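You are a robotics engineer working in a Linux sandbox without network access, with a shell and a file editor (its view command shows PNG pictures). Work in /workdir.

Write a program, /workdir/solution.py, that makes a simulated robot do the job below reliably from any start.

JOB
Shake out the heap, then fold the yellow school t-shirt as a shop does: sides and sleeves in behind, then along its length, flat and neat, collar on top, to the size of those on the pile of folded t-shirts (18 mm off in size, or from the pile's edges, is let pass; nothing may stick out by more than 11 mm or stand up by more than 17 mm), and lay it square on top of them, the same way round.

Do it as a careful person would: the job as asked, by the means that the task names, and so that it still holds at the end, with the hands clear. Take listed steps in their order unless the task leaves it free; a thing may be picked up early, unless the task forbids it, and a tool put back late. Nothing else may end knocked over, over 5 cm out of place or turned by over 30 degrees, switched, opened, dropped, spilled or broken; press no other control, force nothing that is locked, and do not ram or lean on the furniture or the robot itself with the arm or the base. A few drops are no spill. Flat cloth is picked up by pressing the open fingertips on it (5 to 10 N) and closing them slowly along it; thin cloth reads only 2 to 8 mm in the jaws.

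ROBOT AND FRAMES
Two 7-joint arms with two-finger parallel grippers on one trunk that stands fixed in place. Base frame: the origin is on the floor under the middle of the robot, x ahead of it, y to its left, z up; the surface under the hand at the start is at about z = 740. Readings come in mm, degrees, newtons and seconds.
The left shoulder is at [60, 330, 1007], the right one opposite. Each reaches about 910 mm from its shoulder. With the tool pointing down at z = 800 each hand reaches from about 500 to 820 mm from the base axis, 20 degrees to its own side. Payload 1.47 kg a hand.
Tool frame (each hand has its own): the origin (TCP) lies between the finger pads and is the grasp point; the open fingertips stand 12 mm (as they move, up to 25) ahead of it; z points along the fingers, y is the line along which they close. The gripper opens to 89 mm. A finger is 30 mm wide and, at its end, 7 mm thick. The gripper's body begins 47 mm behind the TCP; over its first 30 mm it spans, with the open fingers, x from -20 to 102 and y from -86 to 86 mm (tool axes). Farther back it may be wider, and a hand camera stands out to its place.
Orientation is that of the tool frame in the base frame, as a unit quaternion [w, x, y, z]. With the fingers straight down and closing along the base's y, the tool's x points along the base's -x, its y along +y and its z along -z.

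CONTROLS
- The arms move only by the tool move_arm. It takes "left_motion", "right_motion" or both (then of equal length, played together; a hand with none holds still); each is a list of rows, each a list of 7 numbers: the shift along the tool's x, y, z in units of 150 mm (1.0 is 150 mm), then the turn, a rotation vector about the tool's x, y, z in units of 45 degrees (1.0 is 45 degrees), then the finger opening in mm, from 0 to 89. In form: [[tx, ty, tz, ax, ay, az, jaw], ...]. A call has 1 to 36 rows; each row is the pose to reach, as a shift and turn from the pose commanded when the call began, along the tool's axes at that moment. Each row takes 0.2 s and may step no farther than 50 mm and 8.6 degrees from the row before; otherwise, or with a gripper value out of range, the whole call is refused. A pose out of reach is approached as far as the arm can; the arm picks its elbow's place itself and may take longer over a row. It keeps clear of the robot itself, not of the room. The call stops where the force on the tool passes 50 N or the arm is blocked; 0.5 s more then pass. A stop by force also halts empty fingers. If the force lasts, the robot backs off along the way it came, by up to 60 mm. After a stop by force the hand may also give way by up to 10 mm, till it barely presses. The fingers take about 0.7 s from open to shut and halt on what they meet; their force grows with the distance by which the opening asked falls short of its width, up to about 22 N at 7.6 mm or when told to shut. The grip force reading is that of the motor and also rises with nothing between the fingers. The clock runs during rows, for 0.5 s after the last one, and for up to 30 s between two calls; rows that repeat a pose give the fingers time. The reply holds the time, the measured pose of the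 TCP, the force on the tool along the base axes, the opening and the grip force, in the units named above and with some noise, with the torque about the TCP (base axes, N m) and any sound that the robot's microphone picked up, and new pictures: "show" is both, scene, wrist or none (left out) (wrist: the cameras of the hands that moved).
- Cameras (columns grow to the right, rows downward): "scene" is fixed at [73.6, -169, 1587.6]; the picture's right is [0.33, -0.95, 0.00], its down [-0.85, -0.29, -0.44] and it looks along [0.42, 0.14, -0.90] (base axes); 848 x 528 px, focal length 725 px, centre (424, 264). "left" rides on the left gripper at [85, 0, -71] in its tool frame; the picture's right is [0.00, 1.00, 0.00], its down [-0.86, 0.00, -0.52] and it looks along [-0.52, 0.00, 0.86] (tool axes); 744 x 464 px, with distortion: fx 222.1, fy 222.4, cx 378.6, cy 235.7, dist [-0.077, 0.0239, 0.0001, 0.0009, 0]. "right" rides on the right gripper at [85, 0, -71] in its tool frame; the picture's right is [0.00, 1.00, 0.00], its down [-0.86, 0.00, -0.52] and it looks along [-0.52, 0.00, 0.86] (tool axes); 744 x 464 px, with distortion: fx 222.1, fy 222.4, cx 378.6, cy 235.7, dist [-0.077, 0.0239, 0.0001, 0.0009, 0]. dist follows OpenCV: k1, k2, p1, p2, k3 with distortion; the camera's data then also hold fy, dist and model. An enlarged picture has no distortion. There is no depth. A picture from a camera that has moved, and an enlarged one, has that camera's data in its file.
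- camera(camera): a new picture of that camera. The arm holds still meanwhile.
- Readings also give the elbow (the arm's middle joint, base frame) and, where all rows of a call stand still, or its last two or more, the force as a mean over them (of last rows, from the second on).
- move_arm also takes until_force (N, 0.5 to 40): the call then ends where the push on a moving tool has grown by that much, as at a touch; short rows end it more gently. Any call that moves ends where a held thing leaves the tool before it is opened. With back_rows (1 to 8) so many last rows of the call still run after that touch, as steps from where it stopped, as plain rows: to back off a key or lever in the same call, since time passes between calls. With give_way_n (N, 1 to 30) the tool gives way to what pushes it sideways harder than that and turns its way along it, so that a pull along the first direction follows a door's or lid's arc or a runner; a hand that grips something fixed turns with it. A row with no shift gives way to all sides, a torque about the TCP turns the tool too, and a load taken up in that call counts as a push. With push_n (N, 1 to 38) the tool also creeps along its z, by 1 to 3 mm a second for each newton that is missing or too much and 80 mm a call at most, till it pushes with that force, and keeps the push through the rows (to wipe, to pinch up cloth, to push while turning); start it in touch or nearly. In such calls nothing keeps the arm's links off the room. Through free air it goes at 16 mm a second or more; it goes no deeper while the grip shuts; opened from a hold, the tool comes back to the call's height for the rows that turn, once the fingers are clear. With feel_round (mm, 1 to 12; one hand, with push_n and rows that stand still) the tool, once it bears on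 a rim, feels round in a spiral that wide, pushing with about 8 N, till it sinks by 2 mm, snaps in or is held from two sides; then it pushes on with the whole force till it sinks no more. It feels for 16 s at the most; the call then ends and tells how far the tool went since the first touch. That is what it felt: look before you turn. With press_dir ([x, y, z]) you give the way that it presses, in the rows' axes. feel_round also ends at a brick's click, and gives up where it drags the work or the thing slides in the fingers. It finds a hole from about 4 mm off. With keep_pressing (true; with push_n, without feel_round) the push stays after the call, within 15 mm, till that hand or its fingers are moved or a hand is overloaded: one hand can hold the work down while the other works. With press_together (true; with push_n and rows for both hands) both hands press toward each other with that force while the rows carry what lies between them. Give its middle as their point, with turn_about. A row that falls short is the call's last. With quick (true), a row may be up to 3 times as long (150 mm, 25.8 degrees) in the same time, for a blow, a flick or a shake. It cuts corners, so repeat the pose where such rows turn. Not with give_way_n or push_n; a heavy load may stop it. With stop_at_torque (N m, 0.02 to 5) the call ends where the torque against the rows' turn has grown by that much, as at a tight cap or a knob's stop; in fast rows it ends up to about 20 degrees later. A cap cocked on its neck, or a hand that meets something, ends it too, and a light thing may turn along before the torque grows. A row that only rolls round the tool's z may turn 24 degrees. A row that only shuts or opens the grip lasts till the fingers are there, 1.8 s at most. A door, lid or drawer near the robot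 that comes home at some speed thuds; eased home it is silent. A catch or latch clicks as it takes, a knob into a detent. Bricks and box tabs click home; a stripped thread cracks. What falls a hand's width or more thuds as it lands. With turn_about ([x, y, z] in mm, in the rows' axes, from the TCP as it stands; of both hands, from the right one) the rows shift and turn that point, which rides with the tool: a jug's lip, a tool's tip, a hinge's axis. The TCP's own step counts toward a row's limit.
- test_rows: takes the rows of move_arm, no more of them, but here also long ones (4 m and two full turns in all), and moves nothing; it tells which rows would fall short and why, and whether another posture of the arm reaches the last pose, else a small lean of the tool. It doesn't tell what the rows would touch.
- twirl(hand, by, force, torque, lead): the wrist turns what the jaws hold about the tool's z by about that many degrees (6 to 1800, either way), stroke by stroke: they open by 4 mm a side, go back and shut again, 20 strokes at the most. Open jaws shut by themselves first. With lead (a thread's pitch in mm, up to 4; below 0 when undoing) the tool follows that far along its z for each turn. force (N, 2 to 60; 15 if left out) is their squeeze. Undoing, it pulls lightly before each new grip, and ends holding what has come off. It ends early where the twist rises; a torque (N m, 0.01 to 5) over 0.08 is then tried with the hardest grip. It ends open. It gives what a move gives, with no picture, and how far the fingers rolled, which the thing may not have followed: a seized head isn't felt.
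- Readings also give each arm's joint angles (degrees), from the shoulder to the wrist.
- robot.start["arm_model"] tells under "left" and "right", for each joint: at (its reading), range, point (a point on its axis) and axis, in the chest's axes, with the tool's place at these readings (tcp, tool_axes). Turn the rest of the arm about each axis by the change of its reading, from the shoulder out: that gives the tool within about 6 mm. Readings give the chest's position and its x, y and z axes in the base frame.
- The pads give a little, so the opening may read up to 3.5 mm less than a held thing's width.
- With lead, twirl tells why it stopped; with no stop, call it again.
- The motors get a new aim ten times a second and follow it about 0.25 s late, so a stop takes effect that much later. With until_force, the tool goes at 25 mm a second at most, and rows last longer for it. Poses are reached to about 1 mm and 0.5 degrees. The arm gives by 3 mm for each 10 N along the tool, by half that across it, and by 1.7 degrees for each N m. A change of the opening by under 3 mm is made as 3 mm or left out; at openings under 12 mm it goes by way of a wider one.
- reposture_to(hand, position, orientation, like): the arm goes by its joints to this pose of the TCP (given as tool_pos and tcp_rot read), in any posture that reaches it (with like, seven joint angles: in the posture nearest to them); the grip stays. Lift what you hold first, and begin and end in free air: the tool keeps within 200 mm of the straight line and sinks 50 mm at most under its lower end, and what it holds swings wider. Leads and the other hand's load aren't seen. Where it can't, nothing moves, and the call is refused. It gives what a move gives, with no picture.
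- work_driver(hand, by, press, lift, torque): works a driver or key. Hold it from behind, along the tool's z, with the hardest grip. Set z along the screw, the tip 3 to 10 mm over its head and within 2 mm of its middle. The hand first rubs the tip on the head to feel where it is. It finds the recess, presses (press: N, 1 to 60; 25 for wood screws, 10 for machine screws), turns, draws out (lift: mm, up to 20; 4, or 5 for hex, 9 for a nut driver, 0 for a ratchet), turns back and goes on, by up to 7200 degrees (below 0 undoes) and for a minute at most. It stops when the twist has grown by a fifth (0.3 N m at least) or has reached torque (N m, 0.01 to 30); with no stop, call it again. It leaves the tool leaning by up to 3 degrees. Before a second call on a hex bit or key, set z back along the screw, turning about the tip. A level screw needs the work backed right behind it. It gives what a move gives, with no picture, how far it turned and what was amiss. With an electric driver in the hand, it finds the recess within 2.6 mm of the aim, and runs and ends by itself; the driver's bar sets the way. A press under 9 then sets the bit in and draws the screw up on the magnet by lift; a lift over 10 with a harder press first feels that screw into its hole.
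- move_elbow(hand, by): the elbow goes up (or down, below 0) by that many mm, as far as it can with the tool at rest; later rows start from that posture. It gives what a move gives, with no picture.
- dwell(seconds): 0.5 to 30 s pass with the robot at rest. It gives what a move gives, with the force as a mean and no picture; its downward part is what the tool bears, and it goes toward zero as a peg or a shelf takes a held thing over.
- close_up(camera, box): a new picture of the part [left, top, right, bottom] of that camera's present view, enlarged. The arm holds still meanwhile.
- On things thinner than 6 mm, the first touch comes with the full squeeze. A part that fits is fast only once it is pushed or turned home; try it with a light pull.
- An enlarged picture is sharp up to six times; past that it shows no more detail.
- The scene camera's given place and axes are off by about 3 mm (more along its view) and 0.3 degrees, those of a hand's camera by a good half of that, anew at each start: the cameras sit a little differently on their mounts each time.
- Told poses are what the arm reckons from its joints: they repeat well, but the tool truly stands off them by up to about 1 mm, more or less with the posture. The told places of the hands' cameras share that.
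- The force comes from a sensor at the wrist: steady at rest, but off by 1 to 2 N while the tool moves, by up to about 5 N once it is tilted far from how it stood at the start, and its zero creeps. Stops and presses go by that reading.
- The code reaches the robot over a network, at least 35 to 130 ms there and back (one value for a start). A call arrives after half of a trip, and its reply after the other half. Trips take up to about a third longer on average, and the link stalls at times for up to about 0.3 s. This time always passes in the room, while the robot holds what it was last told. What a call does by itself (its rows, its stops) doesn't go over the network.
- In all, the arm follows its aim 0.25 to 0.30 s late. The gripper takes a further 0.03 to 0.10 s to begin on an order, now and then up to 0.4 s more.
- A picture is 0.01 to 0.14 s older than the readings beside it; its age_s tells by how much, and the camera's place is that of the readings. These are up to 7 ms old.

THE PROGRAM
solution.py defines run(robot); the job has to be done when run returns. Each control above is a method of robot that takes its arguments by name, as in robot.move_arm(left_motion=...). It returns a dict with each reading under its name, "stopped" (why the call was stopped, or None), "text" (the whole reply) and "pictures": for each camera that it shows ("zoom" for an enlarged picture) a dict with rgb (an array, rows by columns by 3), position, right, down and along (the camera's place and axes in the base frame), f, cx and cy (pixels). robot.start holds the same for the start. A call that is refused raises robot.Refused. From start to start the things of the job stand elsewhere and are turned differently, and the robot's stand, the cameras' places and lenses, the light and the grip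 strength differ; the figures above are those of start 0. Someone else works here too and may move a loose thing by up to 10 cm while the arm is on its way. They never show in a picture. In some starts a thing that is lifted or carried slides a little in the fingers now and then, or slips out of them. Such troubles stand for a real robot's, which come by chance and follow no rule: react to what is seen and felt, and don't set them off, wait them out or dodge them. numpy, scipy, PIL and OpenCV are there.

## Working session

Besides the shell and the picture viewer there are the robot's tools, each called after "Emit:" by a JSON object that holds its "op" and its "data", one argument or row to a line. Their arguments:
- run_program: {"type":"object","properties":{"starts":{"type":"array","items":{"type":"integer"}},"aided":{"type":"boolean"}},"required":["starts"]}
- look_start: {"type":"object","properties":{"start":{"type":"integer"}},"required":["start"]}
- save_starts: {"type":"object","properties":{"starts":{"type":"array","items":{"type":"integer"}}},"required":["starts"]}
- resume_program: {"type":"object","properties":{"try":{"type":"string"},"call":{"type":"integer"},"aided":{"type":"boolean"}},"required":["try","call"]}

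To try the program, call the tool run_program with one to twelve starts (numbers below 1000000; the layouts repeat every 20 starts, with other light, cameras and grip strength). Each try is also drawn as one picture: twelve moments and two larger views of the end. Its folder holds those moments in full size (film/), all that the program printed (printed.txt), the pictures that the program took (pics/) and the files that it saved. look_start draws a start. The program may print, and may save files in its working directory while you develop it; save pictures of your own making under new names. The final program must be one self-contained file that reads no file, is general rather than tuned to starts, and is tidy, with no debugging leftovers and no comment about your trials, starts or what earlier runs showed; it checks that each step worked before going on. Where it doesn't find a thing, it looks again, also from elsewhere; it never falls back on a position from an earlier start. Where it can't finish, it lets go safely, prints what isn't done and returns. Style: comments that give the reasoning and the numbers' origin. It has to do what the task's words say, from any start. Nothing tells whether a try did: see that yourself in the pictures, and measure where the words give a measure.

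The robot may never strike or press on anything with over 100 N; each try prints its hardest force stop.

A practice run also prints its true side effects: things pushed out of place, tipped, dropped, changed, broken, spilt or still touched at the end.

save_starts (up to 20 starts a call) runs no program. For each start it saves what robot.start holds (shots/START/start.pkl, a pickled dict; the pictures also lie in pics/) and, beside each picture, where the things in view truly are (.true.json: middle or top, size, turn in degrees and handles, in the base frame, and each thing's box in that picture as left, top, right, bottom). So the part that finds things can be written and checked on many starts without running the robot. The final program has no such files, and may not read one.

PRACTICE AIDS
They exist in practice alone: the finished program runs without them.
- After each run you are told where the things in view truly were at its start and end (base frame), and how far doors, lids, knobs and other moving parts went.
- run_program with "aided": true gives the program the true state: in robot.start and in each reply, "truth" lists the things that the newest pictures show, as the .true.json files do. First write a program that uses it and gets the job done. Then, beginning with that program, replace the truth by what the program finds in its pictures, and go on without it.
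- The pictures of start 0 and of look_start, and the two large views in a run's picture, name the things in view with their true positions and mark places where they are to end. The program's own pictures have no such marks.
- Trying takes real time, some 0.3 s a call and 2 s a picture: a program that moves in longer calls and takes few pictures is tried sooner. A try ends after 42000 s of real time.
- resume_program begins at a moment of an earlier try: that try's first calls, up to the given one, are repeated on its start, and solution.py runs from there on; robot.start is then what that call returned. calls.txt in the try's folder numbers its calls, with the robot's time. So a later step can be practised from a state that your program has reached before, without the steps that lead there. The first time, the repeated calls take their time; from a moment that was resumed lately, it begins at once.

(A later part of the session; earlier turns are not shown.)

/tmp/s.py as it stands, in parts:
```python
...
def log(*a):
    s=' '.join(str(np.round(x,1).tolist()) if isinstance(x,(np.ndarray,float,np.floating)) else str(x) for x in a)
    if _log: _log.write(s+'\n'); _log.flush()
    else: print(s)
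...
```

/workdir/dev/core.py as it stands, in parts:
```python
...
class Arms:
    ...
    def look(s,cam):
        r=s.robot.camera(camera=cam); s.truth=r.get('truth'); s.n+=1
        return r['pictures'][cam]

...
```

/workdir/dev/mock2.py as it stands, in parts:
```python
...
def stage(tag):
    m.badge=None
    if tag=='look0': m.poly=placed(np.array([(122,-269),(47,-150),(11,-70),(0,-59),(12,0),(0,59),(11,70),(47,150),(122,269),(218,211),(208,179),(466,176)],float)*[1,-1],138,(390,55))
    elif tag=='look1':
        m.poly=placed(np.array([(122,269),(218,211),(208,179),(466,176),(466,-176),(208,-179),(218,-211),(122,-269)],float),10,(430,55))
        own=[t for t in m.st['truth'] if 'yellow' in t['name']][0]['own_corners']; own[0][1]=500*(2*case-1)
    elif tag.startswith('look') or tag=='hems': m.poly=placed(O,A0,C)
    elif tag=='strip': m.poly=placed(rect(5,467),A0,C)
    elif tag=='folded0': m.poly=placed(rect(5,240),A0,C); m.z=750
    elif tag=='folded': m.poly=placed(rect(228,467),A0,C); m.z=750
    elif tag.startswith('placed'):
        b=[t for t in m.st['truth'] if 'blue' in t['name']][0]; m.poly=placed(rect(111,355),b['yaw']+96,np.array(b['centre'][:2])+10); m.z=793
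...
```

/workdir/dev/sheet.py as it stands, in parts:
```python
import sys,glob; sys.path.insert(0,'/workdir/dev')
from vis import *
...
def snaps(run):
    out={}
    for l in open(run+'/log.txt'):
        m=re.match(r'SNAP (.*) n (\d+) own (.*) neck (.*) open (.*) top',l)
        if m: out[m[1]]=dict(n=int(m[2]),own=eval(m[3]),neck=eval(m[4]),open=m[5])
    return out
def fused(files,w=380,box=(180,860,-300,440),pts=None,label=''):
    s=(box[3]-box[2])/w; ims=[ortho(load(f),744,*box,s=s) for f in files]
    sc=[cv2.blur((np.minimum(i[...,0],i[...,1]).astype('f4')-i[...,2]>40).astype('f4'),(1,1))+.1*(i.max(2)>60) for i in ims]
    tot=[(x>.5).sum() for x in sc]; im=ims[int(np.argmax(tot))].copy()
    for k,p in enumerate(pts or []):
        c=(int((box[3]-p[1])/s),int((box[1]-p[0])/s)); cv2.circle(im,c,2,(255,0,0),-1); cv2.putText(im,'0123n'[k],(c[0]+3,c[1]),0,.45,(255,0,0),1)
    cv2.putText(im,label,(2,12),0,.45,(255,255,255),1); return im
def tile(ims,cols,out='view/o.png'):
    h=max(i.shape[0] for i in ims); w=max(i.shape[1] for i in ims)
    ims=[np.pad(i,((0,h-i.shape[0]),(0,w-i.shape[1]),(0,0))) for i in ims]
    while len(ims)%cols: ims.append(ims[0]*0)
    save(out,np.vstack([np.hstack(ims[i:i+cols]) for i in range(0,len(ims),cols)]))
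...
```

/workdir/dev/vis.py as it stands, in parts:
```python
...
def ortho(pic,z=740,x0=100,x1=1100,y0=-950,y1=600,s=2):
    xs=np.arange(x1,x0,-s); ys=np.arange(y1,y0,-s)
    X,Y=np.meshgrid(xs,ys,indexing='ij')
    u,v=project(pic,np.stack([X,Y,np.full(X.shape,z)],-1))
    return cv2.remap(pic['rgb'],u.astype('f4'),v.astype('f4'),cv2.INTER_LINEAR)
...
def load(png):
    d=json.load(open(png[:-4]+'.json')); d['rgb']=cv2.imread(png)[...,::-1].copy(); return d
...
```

View /workdir/view/o.png

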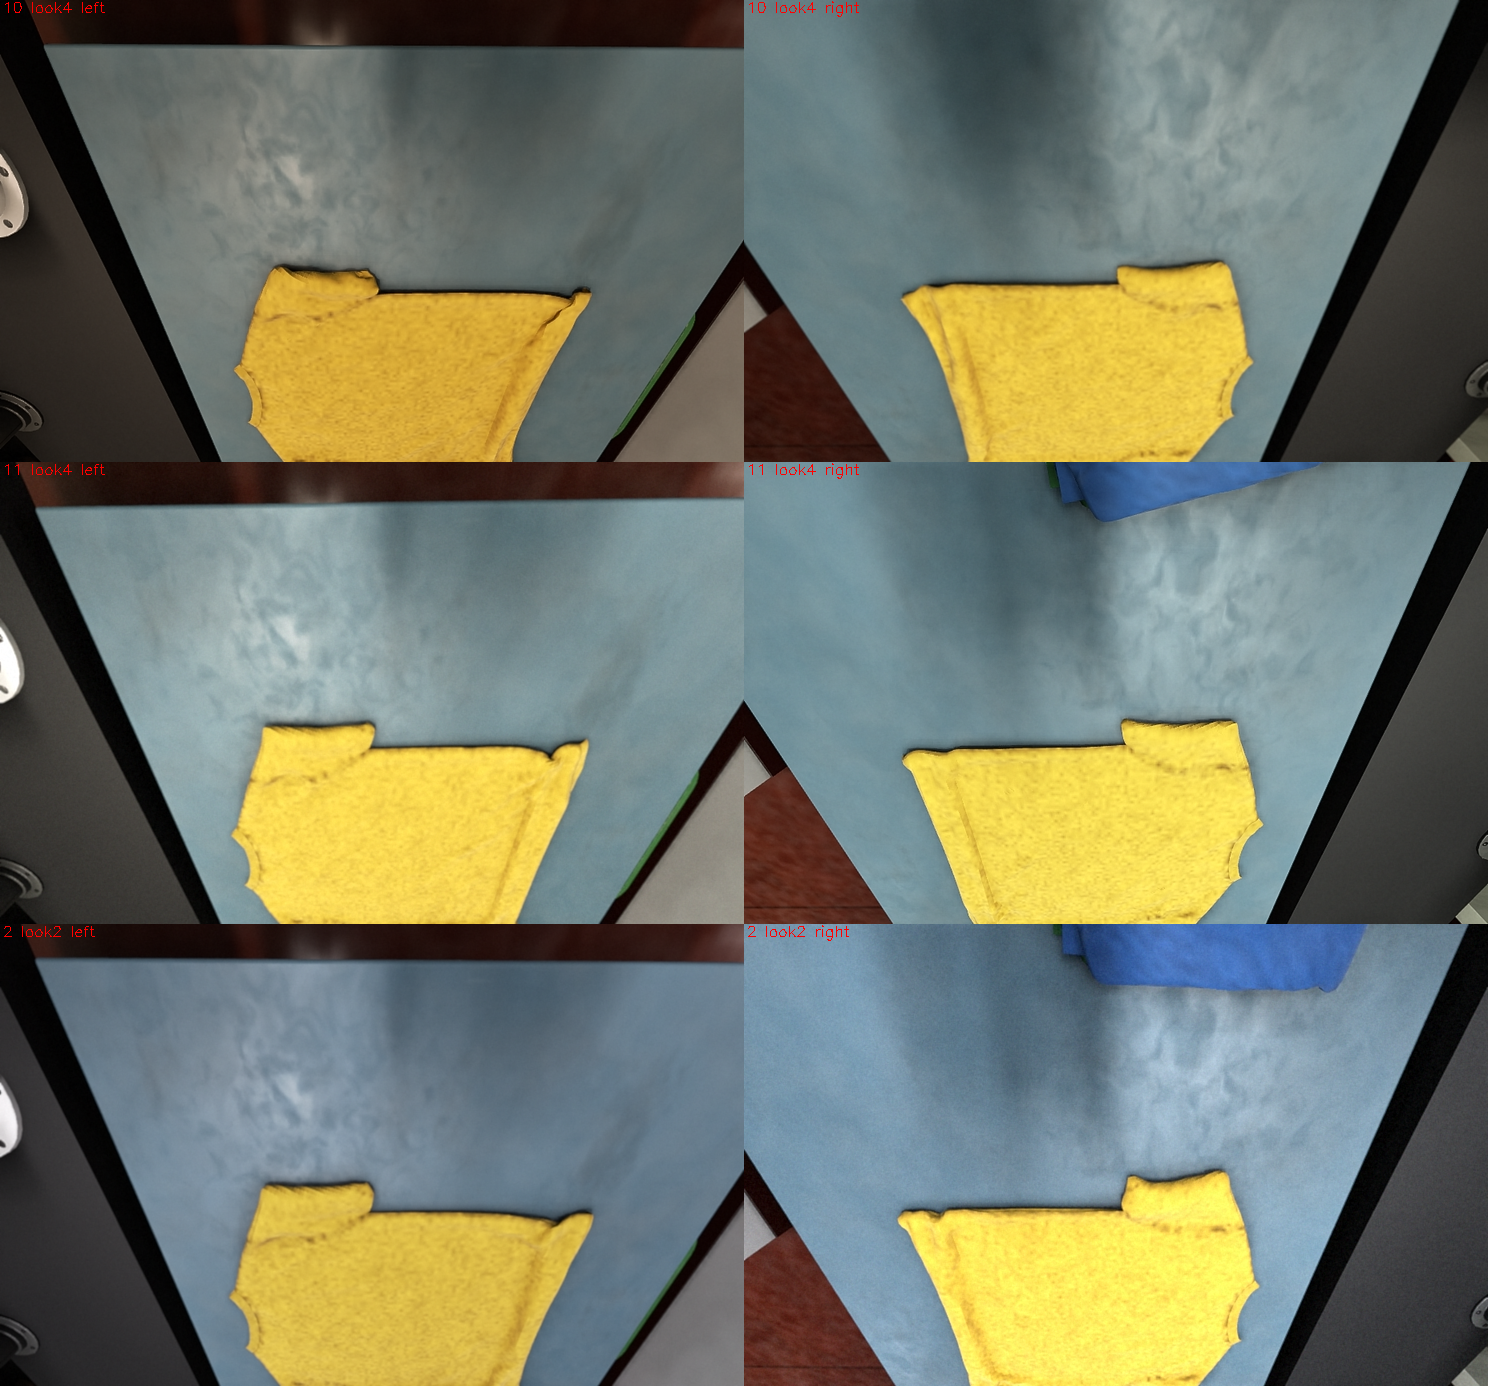

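```bash
cd /workdir; cat > dev/stereo.py <<'E'
import sys; sys.path.insert(0,'/workdir/dev')
from sheet import *
def height_map(pics,box,zs,s=1.5,win=9):
    """plane sweep; returns height, score, mask"""
    C=[];M=[]
    for z in zs:
        ims=[ortho(p,z,*box,s=s).astype('f4') for p in pics]
        yel=[((np.minimum(i[...,0],i[...,1])-i[...,2])/(np.maximum(i[...,0],i[...,1])+12)>.3) for i in ims]
        g=[np.log(i[...,:2].mean(2)+10) for i in ims]
        g=[cv2.GaussianBlur(x,(0,0),1.2)-cv2.GaussianBlur(x,(0,0),5) for x in g]
        B=lambda x:cv2.GaussianBlur(x,(0,0),win/s)
        c=0;n=0
        for i in range(len(g)):
            for j in range(i):
                a=g[i]/np.sqrt(cv2.GaussianBlur(g[i]**2,(0,0),4)+1e-5); b=g[j]/np.sqrt(cv2.GaussianBlur(g[j]**2,(0,0),4)+1e-5)
                c=c+B(a*b)/np.sqrt(B(a*a)*B(b*b)+1e-9); n+=1
        C.append(c/n); M.append(np.all(yel,0))
    C=cv2.GaussianBlur(np.array(C).reshape(len(zs),-1),(1,5),1).reshape(len(zs),*C[0].shape); k=C.argmax(0)
    return np.array(zs)[k],C.max(0),np.take_along_axis(np.array(M),k[None],0)[0]
def show(H,S,M,lo,hi,thr=.3):
    im=cv2.applyColorMap(np.clip((H-lo)/(hi-lo)*255,0,255).astype('u1'),cv2.COLORMAP_JET)[...,::-1].copy(); im[(S<thr)]//=4
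    for r in range(20,H.shape[0],28):
        for c in range(10,H.shape[1],28):
            if S[r,c]>thr and M[r,c]: cv2.putText(im,'%d'%(H[r,c]-lo),(c-8,r+4),0,.35,(0,0,0))
    return im
E
python3 - <<'E'
import sys; sys.path.insert(0,'dev')
from stereo import *
ims=[]
for s,c in [(2,(401,-440)),(3,(495,-440)),(4,(385,-430))]:
    P=[load(f'runs/009_start{s}/z_{t}.png') for t in ('tow2_left','placed0_right')]
    box=(c[0]-170,c[0]+170,c[1]-170,c[1]+170)
    H,S,M=height_map(P,box,np.arange(775,832,1.),s=.8,win=7)
    ims+=[ortho(P[0],803,*box,s=.8),ortho(P[1],803,*box,s=.8),show(H,S,M,781,826)]
tile(ims,3)
E
```

```text
(no output)
```

View /workdir/view/o.png

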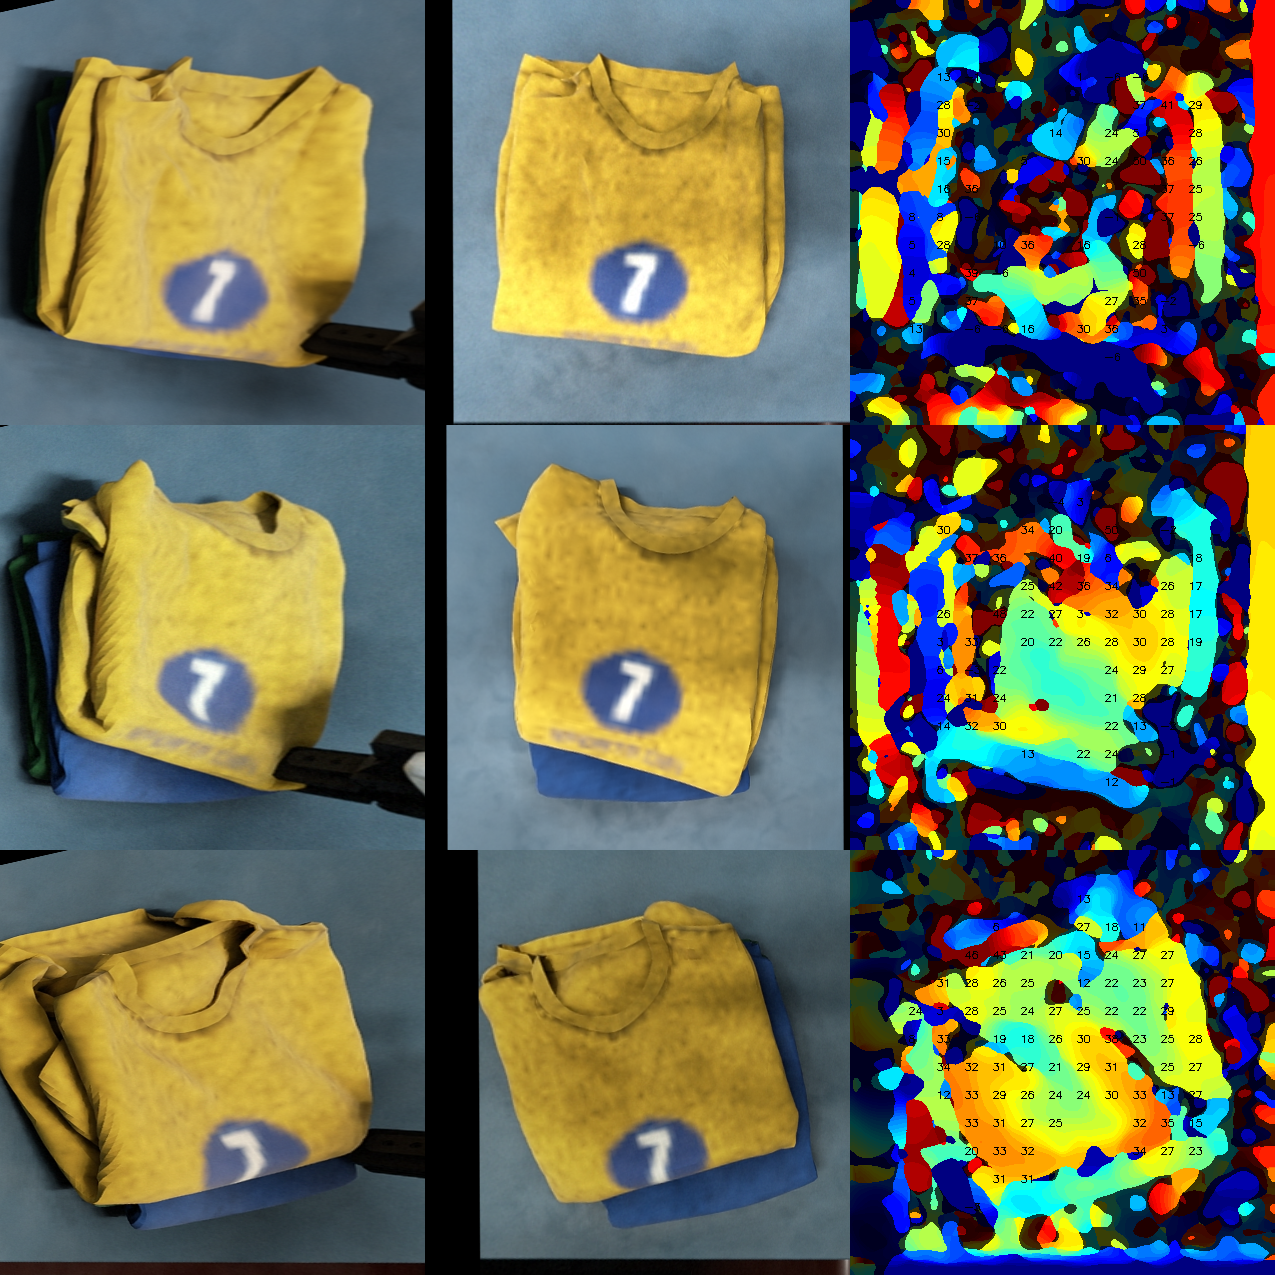

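```bash
cd /workdir; python3 - <<'E'
import sys,pickle; sys.path.insert(0,'dev')
from sheet import *
s=pickle.load(open('shots/0/start.pkl','rb')); m=s['arm_model']['right']; print(m['at'],m['range'][0],m['axis'],m['point'])
ims=[]
for st in (4,5,7,10,11):
    r=f'runs/009_start{st}'; L=[l for l in open(r+'/log.txt') if l.startswith('SNAP')]
    rights=sorted(glob.glob(r+'/pics/*_right.png'))[1:]; k=0; row=[]
    for l in L:
        m=re.match(r'SNAP (.*) n (\d+) own (.*) neck (.*) open',l); tag=m[1]; pts=eval(m[3])+[eval(m[4])]
        if tag=='laid1': row.append(fused([rights[k]],330,(180,760,-330,520),pts,f'{st} {tag}')); k+=1
        elif tag.startswith('look') and len(row)%2: row.append(fused([f'{r}/z_{tag}_left.png'],330,(180,760,-330,520),[],'')); 
        if tag.startswith('look') and len(row)%2==0 and row:
            box=(180,760,-330,520); sc=850/330
            a,b=[ortho(load(f'{r}/z_{tag}_{h}.png'),744,*box,s=sc) for h in ('left','right')]; c=int(485/sc); im=np.ascontiguousarray(np.hstack([a[:,:c],b[:,c:]]))
            for kk,p in enumerate(pts):
                cc=(int((box[3]-p[1])/sc),int((box[1]-p[0])/sc)); cv2.circle(im,cc,2,(255,0,0),-1); cv2.putText(im,'0123n'[kk],(cc[0]+3,cc[1]),0,.45,(255,0,0),1)
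            if len(row) and not getattr(row[-1],'x',0): row[-1]=im
            if len(row)>=6 or k==len(rights): break
    ims+=row[:6]+[row[0]*0]*(6-len(row[:6]))
tile(ims,6)
E
```

```text
[78.52, -35.43, -46.22, 124.55, -25.04, 82.43, -138.31] [-175.0, 175.0] [[0.0, 0.0, 1.0], [-0.98, 0.199, 0.0], [-0.1154, -0.5681, 0.8148], [-0.561, 0.7142, 0.4185], [0.7405, 0.659, -0.1318], [-0.6649, 0.7469, -0.0012], [0.0008, -0.0009, -1.0]] [[60.0, -330.0, 0.0], [60.0, -330.0, 0.0], [26.2, -496.5, 238.7], [69.2, -475.0, 259.8], [351.5, -267.6, 284.3], [351.5, -267.6, 284.3], [408.4, -217.2, 187.3]]
```

View /workdir/view/o.png

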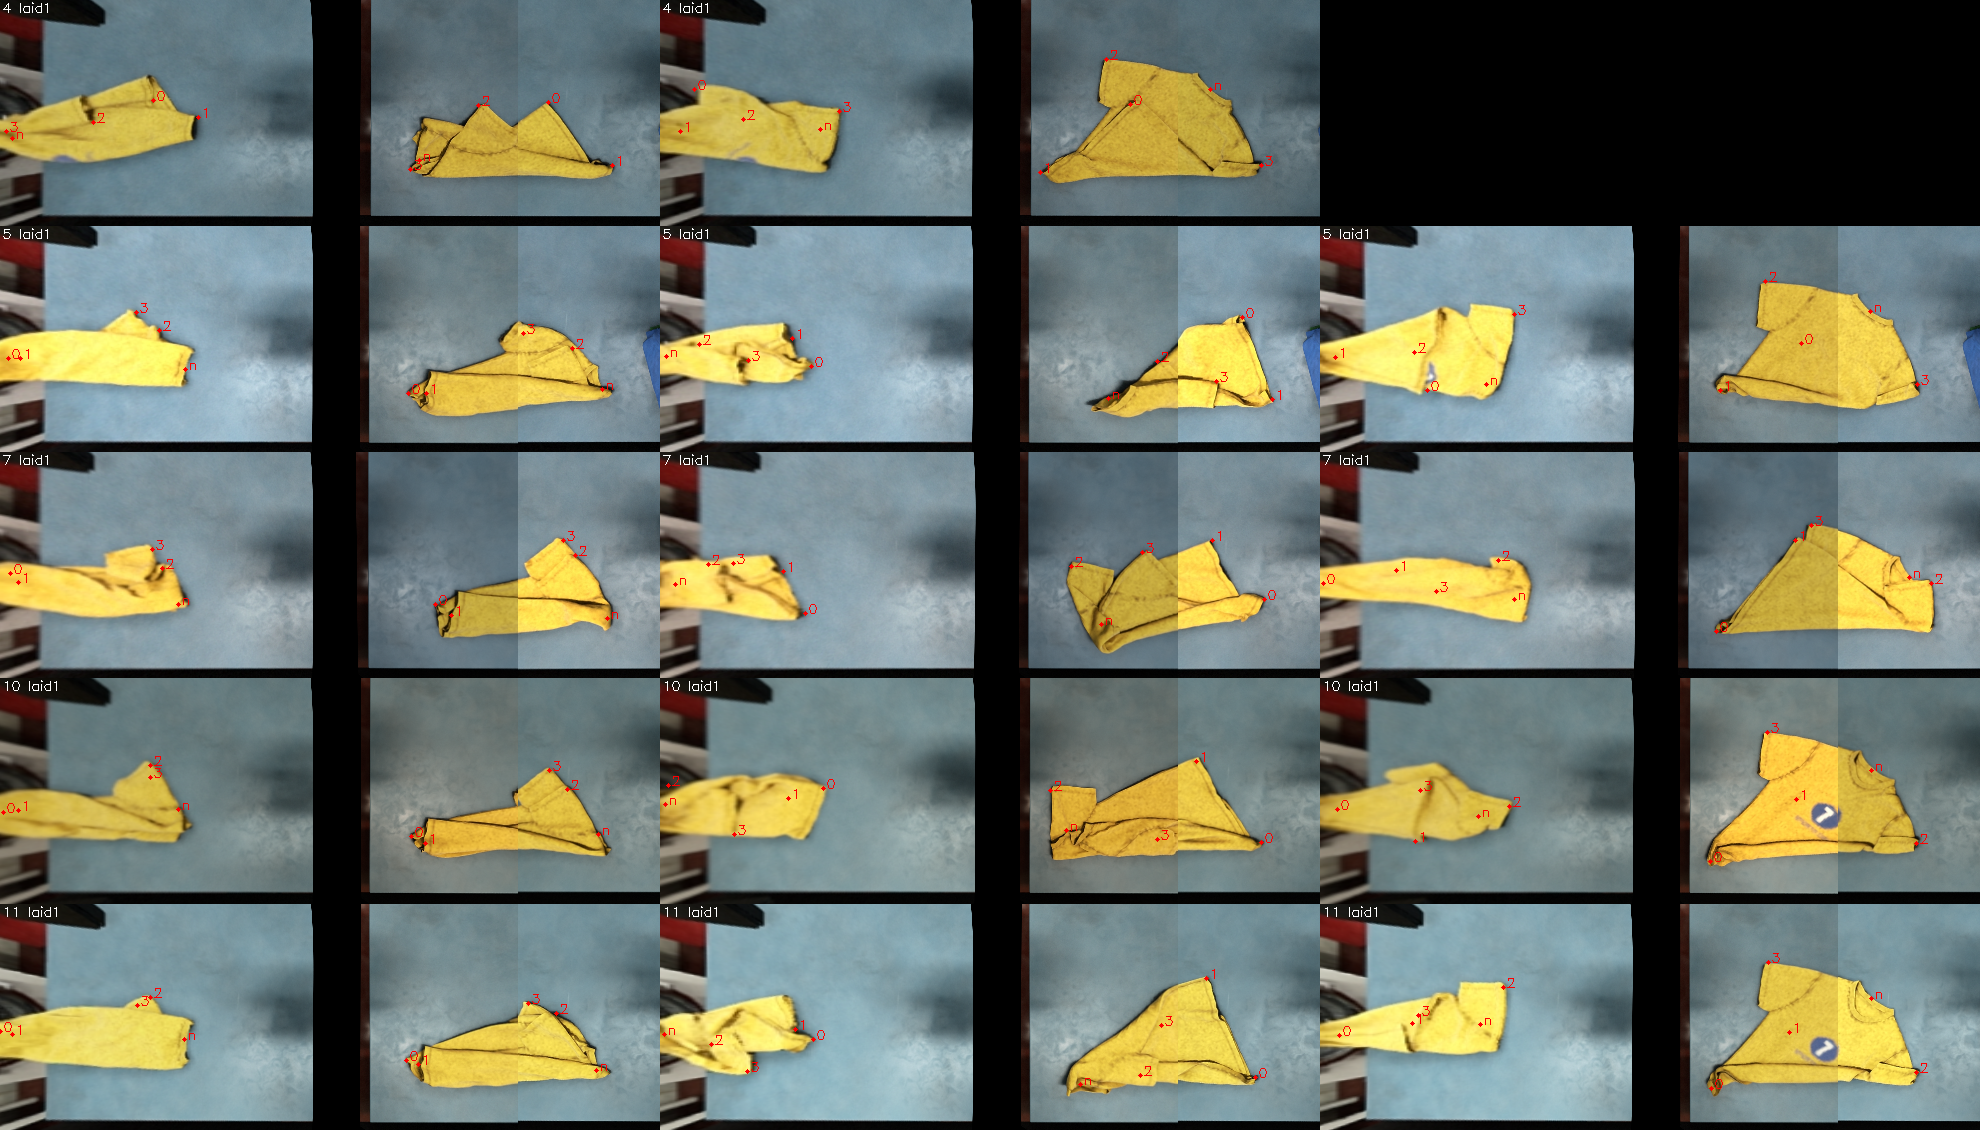

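```bash
cd /workdir; python3 - <<'E'
import sys,pickle; sys.path.insert(0,'dev')
from sheet import *
ims=[]
for st in (0,3,1,2):
    s=pickle.load(open(f'shots/{st}/start.pkl','rb'))
    t=[t for t in json.load(open(glob.glob(f'shots/{st}/pics/*scene.true.json')[0])) if 'yellow' in t['name']] if 0 else None
    f=glob.glob(f'shots/{st}/**/*left.true.json',recursive=True)[0]; T=json.load(open(f)); T=T if isinstance(T,list) else T.get('things',T)
    t=[x for x in T if 'yellow' in x['name']][0]; pts=t['own_corners']+[t['neck']]
    box=(250,570,-230,90); sc=.9
    for h in ('left','right','scene'):
        im=np.ascontiguousarray(ortho(s['pictures'][h],743,*box,s=sc))
        for kk,p in enumerate(pts):
            cc=(int((box[3]-p[1])/sc),int((box[1]-p[0])/sc)); cv2.circle(im,cc,2,(255,0,0),-1); cv2.putText(im,'0123n'[kk],(cc[0]+3,cc[1]),0,.5,(255,0,0),1)
        ims.append(im)
tile(ims,6)
E
```

```text
(no output)
```

View /workdir/view/o.png

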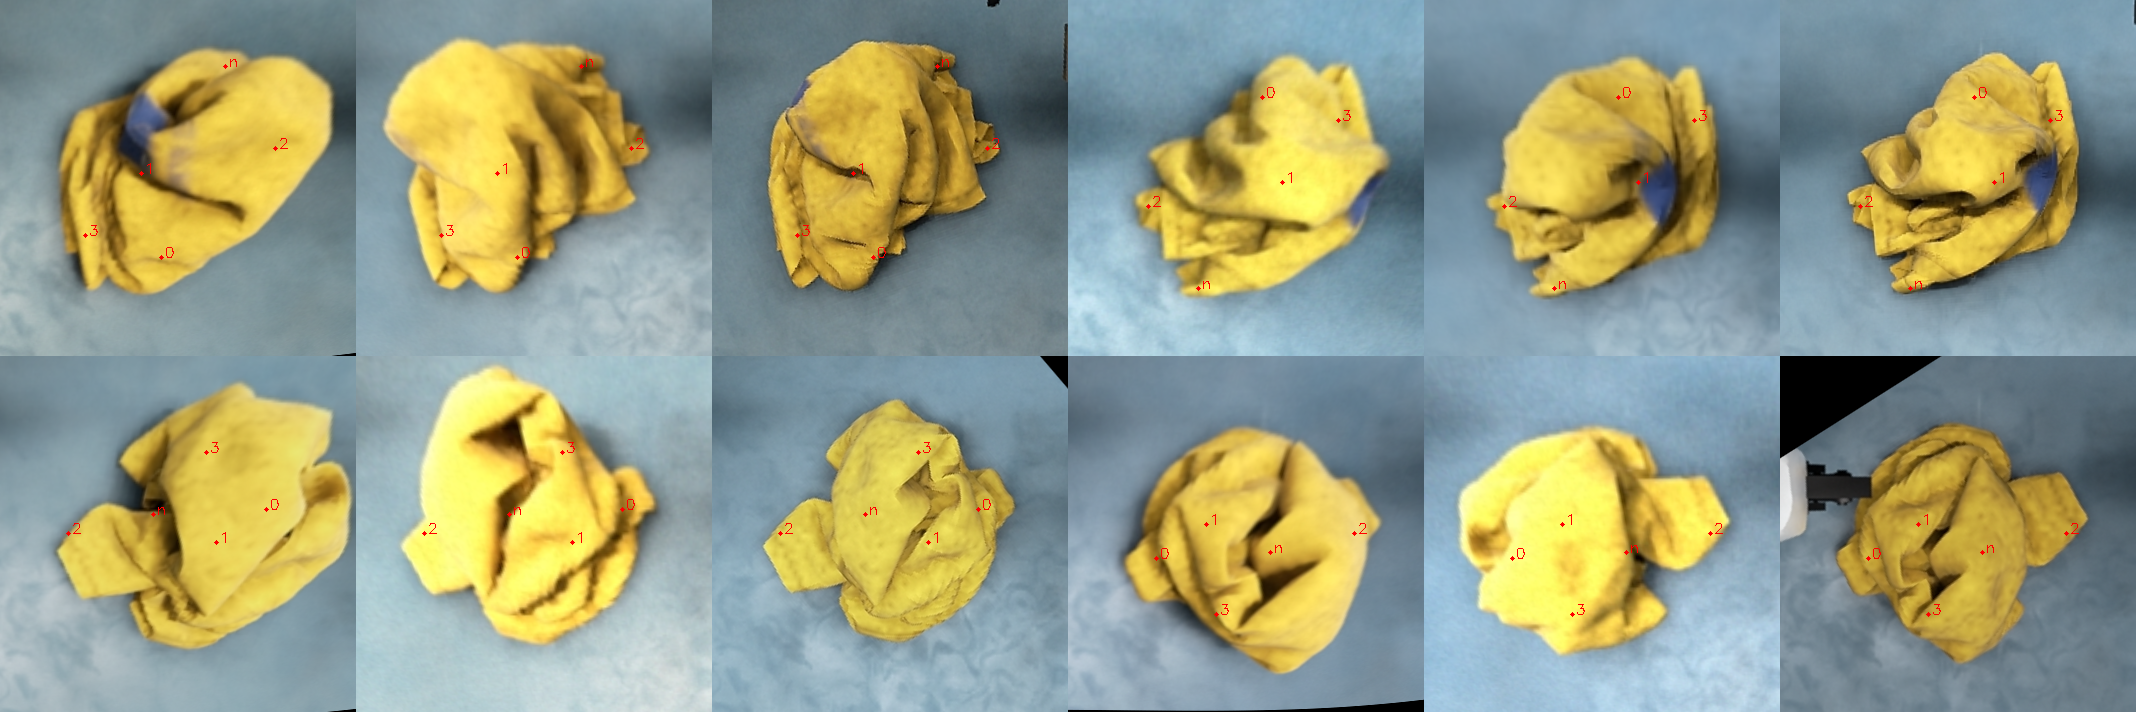

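```bash
cd /workdir; grep -n -A32 "^def hold_and_lay\|^def lay" dev/e5.py | cut -c1-200 | head -70; grep -n "^VAR" dev/e5.py; for s in 0 1 2 3 4 5 6 7 8 9 10 11; do echo -n "$s: "; grep -E "^(HOLD|SNAP look)" runs/008_start$s/log.txt | awk '{ if ($1=="HOLD") printf "%s ",$2; else {for(i=1;i<=NF;i++) if($i=="top") printf "[%s %s] ",$2,$(i+1)} }'; echo; done
```

```text
94:def lay(A,w,length,toward):
95-    x0,x1=(780,285) if toward else (235,715); z1=TABLE+tip(0)+7; z0=z1+length+15
96-    legs=[two(A,x0,z0,w)|{'step':90},{'rows':1}]
97-    for u in (.93,.85,.75,.63,.5,.37,.24,.12,.04,0):
98-        f=.85*(1-u**2.2)+.15*(1-u); legs.append(two(A,x0+(x1-x0)*f,z1+(z0-z1)*u,w)|{'step':140})
99-    return legs
100:def hold_and_lay(A,f,kind,toward,tag):
101-    big=VAR['bite']; bite,jaw=(38,34) if big else (25,45)
102-    v={'hem':157,'sh90':90,'sh105':105,'sh140':140}[kind]
103-    dn,sgn=(467-bite,-1) if kind=='hem' else (np.interp(v,HALF[2:6,1],HALF[2:6,0])+bite+3,1)
104-    pts=sorted((f.place((dn,k*v)) for k in (1,-1)),key=lambda p:-p[1])
105-    G=[Grip(h,p,way(np.degrees(f.a))*sgn,jaw) for h,p in zip(HANDS,pts)]
106-    length=dn if kind=='hem' else 468-dn; top=TABLE+length+50
107-    choose_yaws(A,G); log('HOLD',kind,'toward',toward,pts[0],pts[1],[round(g.yaw) for g in G])
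108-    if not pinch(A,G,True): return [{h:A.at(h,z=850,jaw=60) for h in HANDS}]
109-    x=480 if toward else 400
110-    mid=np.mean(pts,0); up={g.hand:A.at(g.hand,g.spot+(np.array([x,YC])-mid)*.3,930) for g in G}
111-    A.go(up|{'step':80},two(A,x,top,v+1)|{'step':100},*shake(two(A,x,top,v+1),2,110))
112-    A.look('scene'); note(A,tag+' hang')
113-    A.go(*lay(A,v+1,length,toward))
114-    for h in HANDS: zoom(A,h,[290,180,470,330])
115-    d=np.array([-1. if toward else 1.,0])
116-    return release_legs(A,{h:d for h in HANDS},{h:7 for h in HANDS},bite)
117-def corner_pinch(A,h,T,inw,depth=20):
118-    g=Grip(h,T+inw*depth+perp(inw)*30,perp(inw),60,still=False); choose_yaws(A,[g],prefer={h:SIDE[h]*240})
119-    A.go(*down_legs([g]),*close_legs([g])); return T+inw*depth
120-def corners(A,T,inw):
121-    corner_pinch(A,'left',T,inw)
122-    hi=A.at('left',(440,-80),1380,250)
123-    A.go({'left':A.at('left',z=1000),'right':view_pose('right',-480,430,1050),'step':100},{'left':hi,'step':120},*shake({'left':hi},2),{'rows':1},
124-         {'left':A.at('left',(440,-170),1250,250),'step':90},{'left':A.at('left',(420,490),830,270),'right':view_pose('right',-150,430,1080),'step':80})
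125-    e=A.cmd['left'][:2]; m=biggest(yellow_map(A.look('right'))); note(A,'laid1')
126-    T,inw=tail(m,lambda P:np.linalg.norm(P-e,axis=1)*(P[:,1]<320)); log('tail',T,inw)
127-    g=corner_pinch(A,'right',T,inw); w=np.linalg.norm(g-e)/2
128-    A.go(two(A,480,1150,w,55)|{'step':100})
129-    w=stretch(A,260)
130-    A.go(*shake(two(A,480,1150,w-12,55),1),two(A,740,1100,w-5,55)|{'step':90},two(A,330,785,w-5,55)|{'step':70})
131-    return [{h:A.at(h,jaw=60) for h in HANDS}|{'rows':1},{h:A.at(h,z=880,jaw=70) for h in HANDS}|{'step':140}]
132-def arc(g,to,apex,end,n):
4:VAR=dict(bite=K%2, final=('hem','hem','sh105','sh140')[K//3%4] , same=K%4<2, tilt=(0,20,35)[K%3])
0: [look0 768.0] hem [look1 763.0] hem [look2 763.0] 
1: [look0 775.0] [look1 785.0] [look2 765.0] sh90 [look3 783.0] 
2: [look0 779.0] sh90 [look1 776.0] [look2 763.0] sh90 [look3 767.0] 
3: [look0 770.0] hem [look1 765.0] sh105 [look2 781.0] [look3 761.0] 
4: [look0 780.0] [look1 781.0] [look2 787.0] [look3 783.0] 
5: [look0 774.0] [look1 770.0] sh90 [look2 781.0] [look3 766.0] 
6: [look0 777.0] sh90 [look1 781.0] [look2 792.0] [look3 782.0] 
7: [look0 781.0] [look1 785.0] [look2 784.0] [look3 784.0] 
8: [look0 777.0] [look1 770.0] [look2 775.0] [look3 778.0] 
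9: [look0 773.0] [look1 770.0] sh90 [look2 766.0] [look3 771.0] 
10: [look0 779.0] [look1 773.0] sh90 [look2 785.0] [look3 771.0] 
11: [look0 781.0] [look1 776.0] [look2 768.0] [look3 775.0] 
```

```bash
cd /workdir; python3 - <<'E'
import sys; sys.path.insert(0,'dev')
from sheet import *
ims=[]
for s in (1,2,3,4,8,9):
    r=f'runs/009_start{s}'; sc=sorted(glob.glob(r+'/pics/*_scene.png'))[1]; m=sorted(glob.glob(r+'/z_*_mid_left.png'))[0]
    for f in (sc,m,m.replace('left','right')):
        im=cv2.resize(cv2.imread(f)[...,::-1],(330,206),interpolation=cv2.INTER_AREA); cv2.putText(im,f'{s}',(2,12),0,.5,(255,0,0)); ims.append(im)
tile(ims,6)
E
```

```text
(no output)
```

View /workdir/view/o.png

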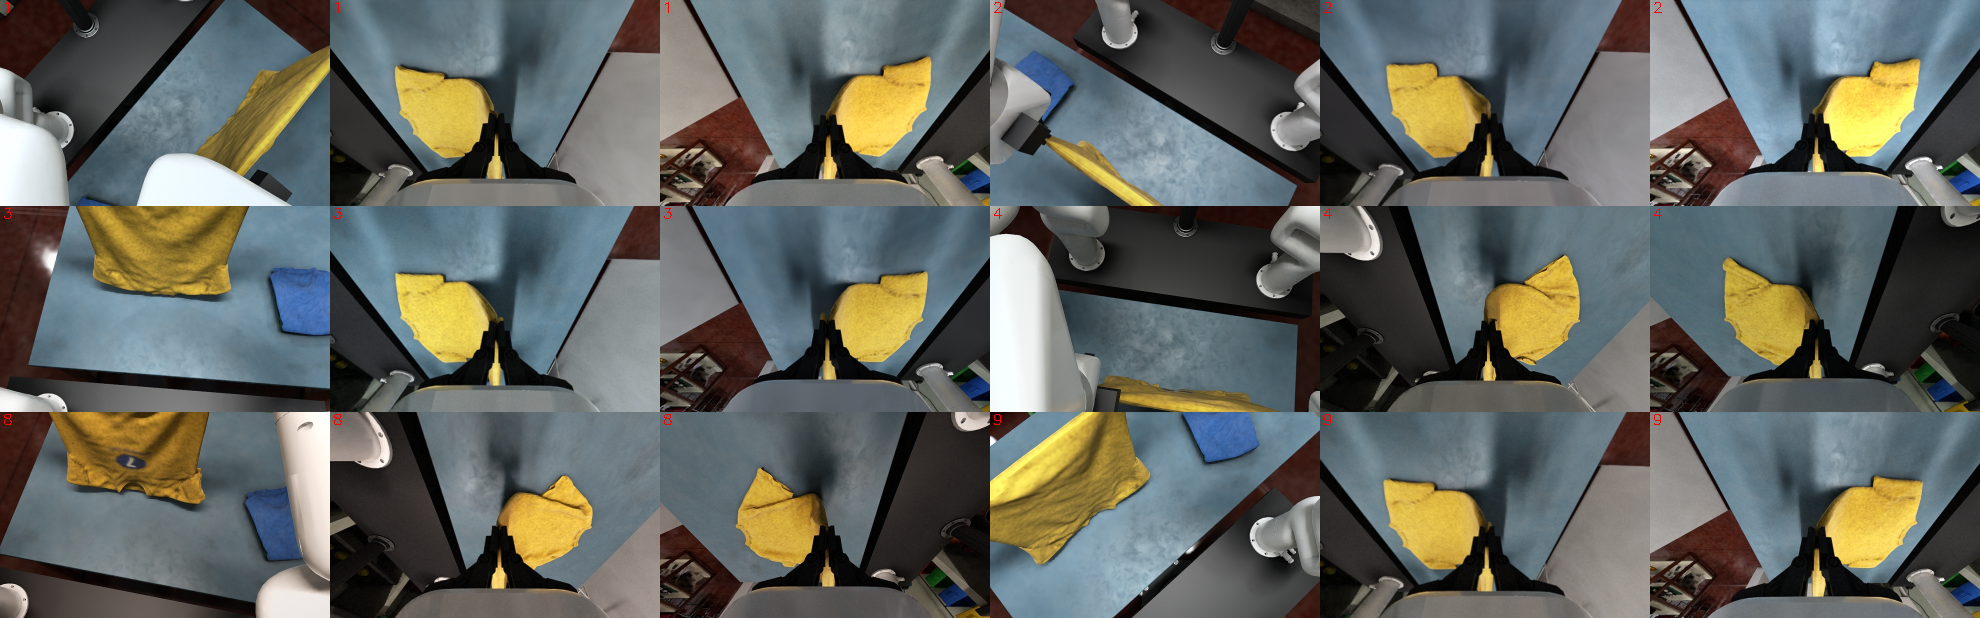

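```bash
cd /workdir; for s in 1 9; do grep -B4 -A0 EMPTY runs/009_start$s/log.txt | cut -c1-170; done; grep -A3 "^FOLD\|tow yaw" runs/009_start6/log.txt | grep -v "^--" | cut -c1-200 | head -30; python3 - <<'E'
import sys; sys.path.insert(0,'dev')
from sheet import *
ims=[]
for s,t in [(1,'length_pinch0_right'),(1,'length_pinch1_right'),(1,'length_pinch2_right'),(1,'length_pinch0_left'),(2,'tow_pinch0_right'),(2,'tow_pinch1_right'),(2,'length_pinch0_left'),(2,'length_pinch0_right'),(2,'length_over_left'),(2,'length_over_right'),(4,'tow_pinch0_right'),(3,'tow_pinch0_right')]:
    f=f'runs/009_start{s}/z_{t}.png'
    if not os.path.exists(f): print(f); continue
    im=cv2.imread(f)[...,::-1]; im=cv2.resize(im,(300,250),interpolation=cv2.INTER_AREA); cv2.putText(im,f'{s} {t}',(2,12),0,.5,(255,0,0)); ims.append(im)
P={0:(505,-482),2:(401,-440),3:(472,-432),4:(375,-449),6:(515,-426),7:(515,-463)}
for s,c in P.items():
    p=load(f'runs/003_start{s}/pics/003_zoom.png'); ims.append(ortho(p,778,c[0]-150,c[0]+150,c[1]-150,c[1]+150,s=1))
tile(ims,6)
E
```

```text
FOLD length [('left', [296.0, 104.0], [642.0, 124.0], 273), ('right', [306.0, -58.0], [652.0, -38.0], -267)]
  #62 rows 14q t 132.3 dt 3.9 real 114 gap 52 
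      left [296.1, 104.2, 777.6, 273.3, 0.0, 0.0, 0.0] off [0.1, 0.5, -0.2] 0.4 open 3.2 F [-0.5, 0.0, -0.3]
      right [305.6, -57.7, 777.6, -266.7, 0.0, 0.0, 0.0] off [-0.7, -0.7, 0.8] 0.2 open 0.0 F [-0.2, -0.1, 0.0]
EMPTY ['right']
  #65 rows 12q t 135.5 dt 3.2 real 144 gap 53 
      right [317.5, -57.0, 776.6, -266.7, 0.0, 0.0, 0.0] off [-0.4, -0.6, 0.7] 0.1 open 0.0 F [-0.1, -0.2, 0.3]
EMPTY ['right']
  #67 rows 12q t 138.6 dt 3.1 real 116 gap 52 
      right [329.5, -56.3, 775.6, -266.7, 0.0, 0.0, 0.0] off [-0.6, -0.8, -0.1] 0.2 open 0.0 F [-0.1, -0.1, 0.2]
EMPTY ['right']
tow yaw -220.9 -27.1 room 102.9
  #76 rows 14q t 152.6 dt 3.8 real 57 gap 329 
      left [480.0, 430.0, 1120.0, 270.0, 0.0, -12.0, 89.0] off [-0.9, 0.9, 0.5] 0.4 open 88.8 F [0.1, -0.1, -0.2]
      right [494.6, -66.7, 778.6, -220.9, 0.0, 0.0, 0.0] off [-0.4, -1.6, 0.7] 0.3 open 0.0 F [-0.1, 0.1, -0.1]
EMPTY ['right']
FOLD hemleft [('left', [658.0, 182.0], [658.0, 100.0], 180)]
  #52 rows 16q t 115.5 dt 4.9 real 103 gap 484 
      left [658.0, 182.0, 776.6, 179.9, 0.0, 0.0, 0.0] off [0.1, 1.6, -0.9] 0.4 open 3.1 F [0.1, 0.4, -0.1]
      right [480.0, -400.0, 1120.0, -270.0, 0.0, 12.0, 89.0] off [0.2, -0.1, 0.6] 0.3 open 88.4 F [-0.4, -0.2, 0.4]
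FOLD hemright [('right', [656.0, -118.0], [656.0, -40.0], -180)]
  #56 rows 21q t 122.6 dt 5.1 real 155 gap 375 
      left [480.0, 400.0, 1120.0, 270.0, 0.0, -12.0, 89.0] off [0.5, -0.1, 0.3] 0.5 open 88.7 F [-0.2, 0.2, -0.2]
      right [656.0, -118.0, 776.6, -180.1, 0.0, 0.0, 0.0] off [1.6, -1.2, 0.7] 0.6 open 2.4 F [-0.1, -0.2, 0.3]
FOLD sleeveleft [('left', [356.0, 210.0], [364.0, 22.0], 180)]
  #63 rows 16q t 131.0 dt 4.5 real 126 gap 381 
      left [356.0, 210.0, 776.6, 179.9, 0.0, 0.0, 0.0] off [0.3, -0.7, -0.5] 0.6 open 4.8 F [0.1, 0.2, -0.8]
      right [480.0, -400.0, 1120.0, -270.0, 0.0, 12.0, 89.0] off [0.5, 2.2, 1.1] 0.1 open 88.7 F [-0.1, -0.1, 0.7]
FOLD sleeveright [('right', [568.0, 12.0], [364.0, 40.0], -180)]
  #67 rows 21q t 138.7 dt 5.2 real 148 gap 291 
      left [480.0, 400.0, 1120.0, 270.0, 0.0, -12.0, 89.0] off [0.4, -0.5, -0.1] 0.3 open 88.7 F [-0.1, 0.2, -0.4]
      right [568.0, 12.0, 776.6, -180.1, 0.0, 0.0, 0.0] off [-0.1, 0.4, -0.7] 0.6 open 4.4 F [-0.2, -0.5, 0.3]
FOLD length [('left', [413.0, 55.0], [253.0, 119.0], 248), ('right', [341.0, -123.0], [182.0, -58.0], -292)]
  #74 rows 14q t 148.5 dt 4.3 real 121 gap 81 
      left [413.1, 55.0, 777.6, 248.0, 0.0, 0.0, 0.0] off [0.5, -1.0, 0.6] 0.2 open 6.8 F [0.3, 0.2, -0.1]
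      right [341.5, -122.6, 777.6, -292.0, 0.0, 0.0, 0.0] off [0.0, 0.4, 0.3] 0.2 open 4.4 F [-0.1, -0.1, 0.4]
tow yaw -219.6 22.6 room 106.0
  #89 rows 14q t 176.9 dt 3.8 real 72 gap 333 
      left [480.0, 430.0, 1120.0, 270.0, 0.0, -12.0, 89.0] off [-0.1, -0.2, 0.1] 0.3 open 88.4 F [-0.2, 0.1, 0.1]
      right [503.9, -80.5, 778.6, -219.6, 0.0, 0.0, 0.0] off [0.3, 0.8, 0.3] 0.4 open 7.1 F [0.0, 0.0, 1.2]
```

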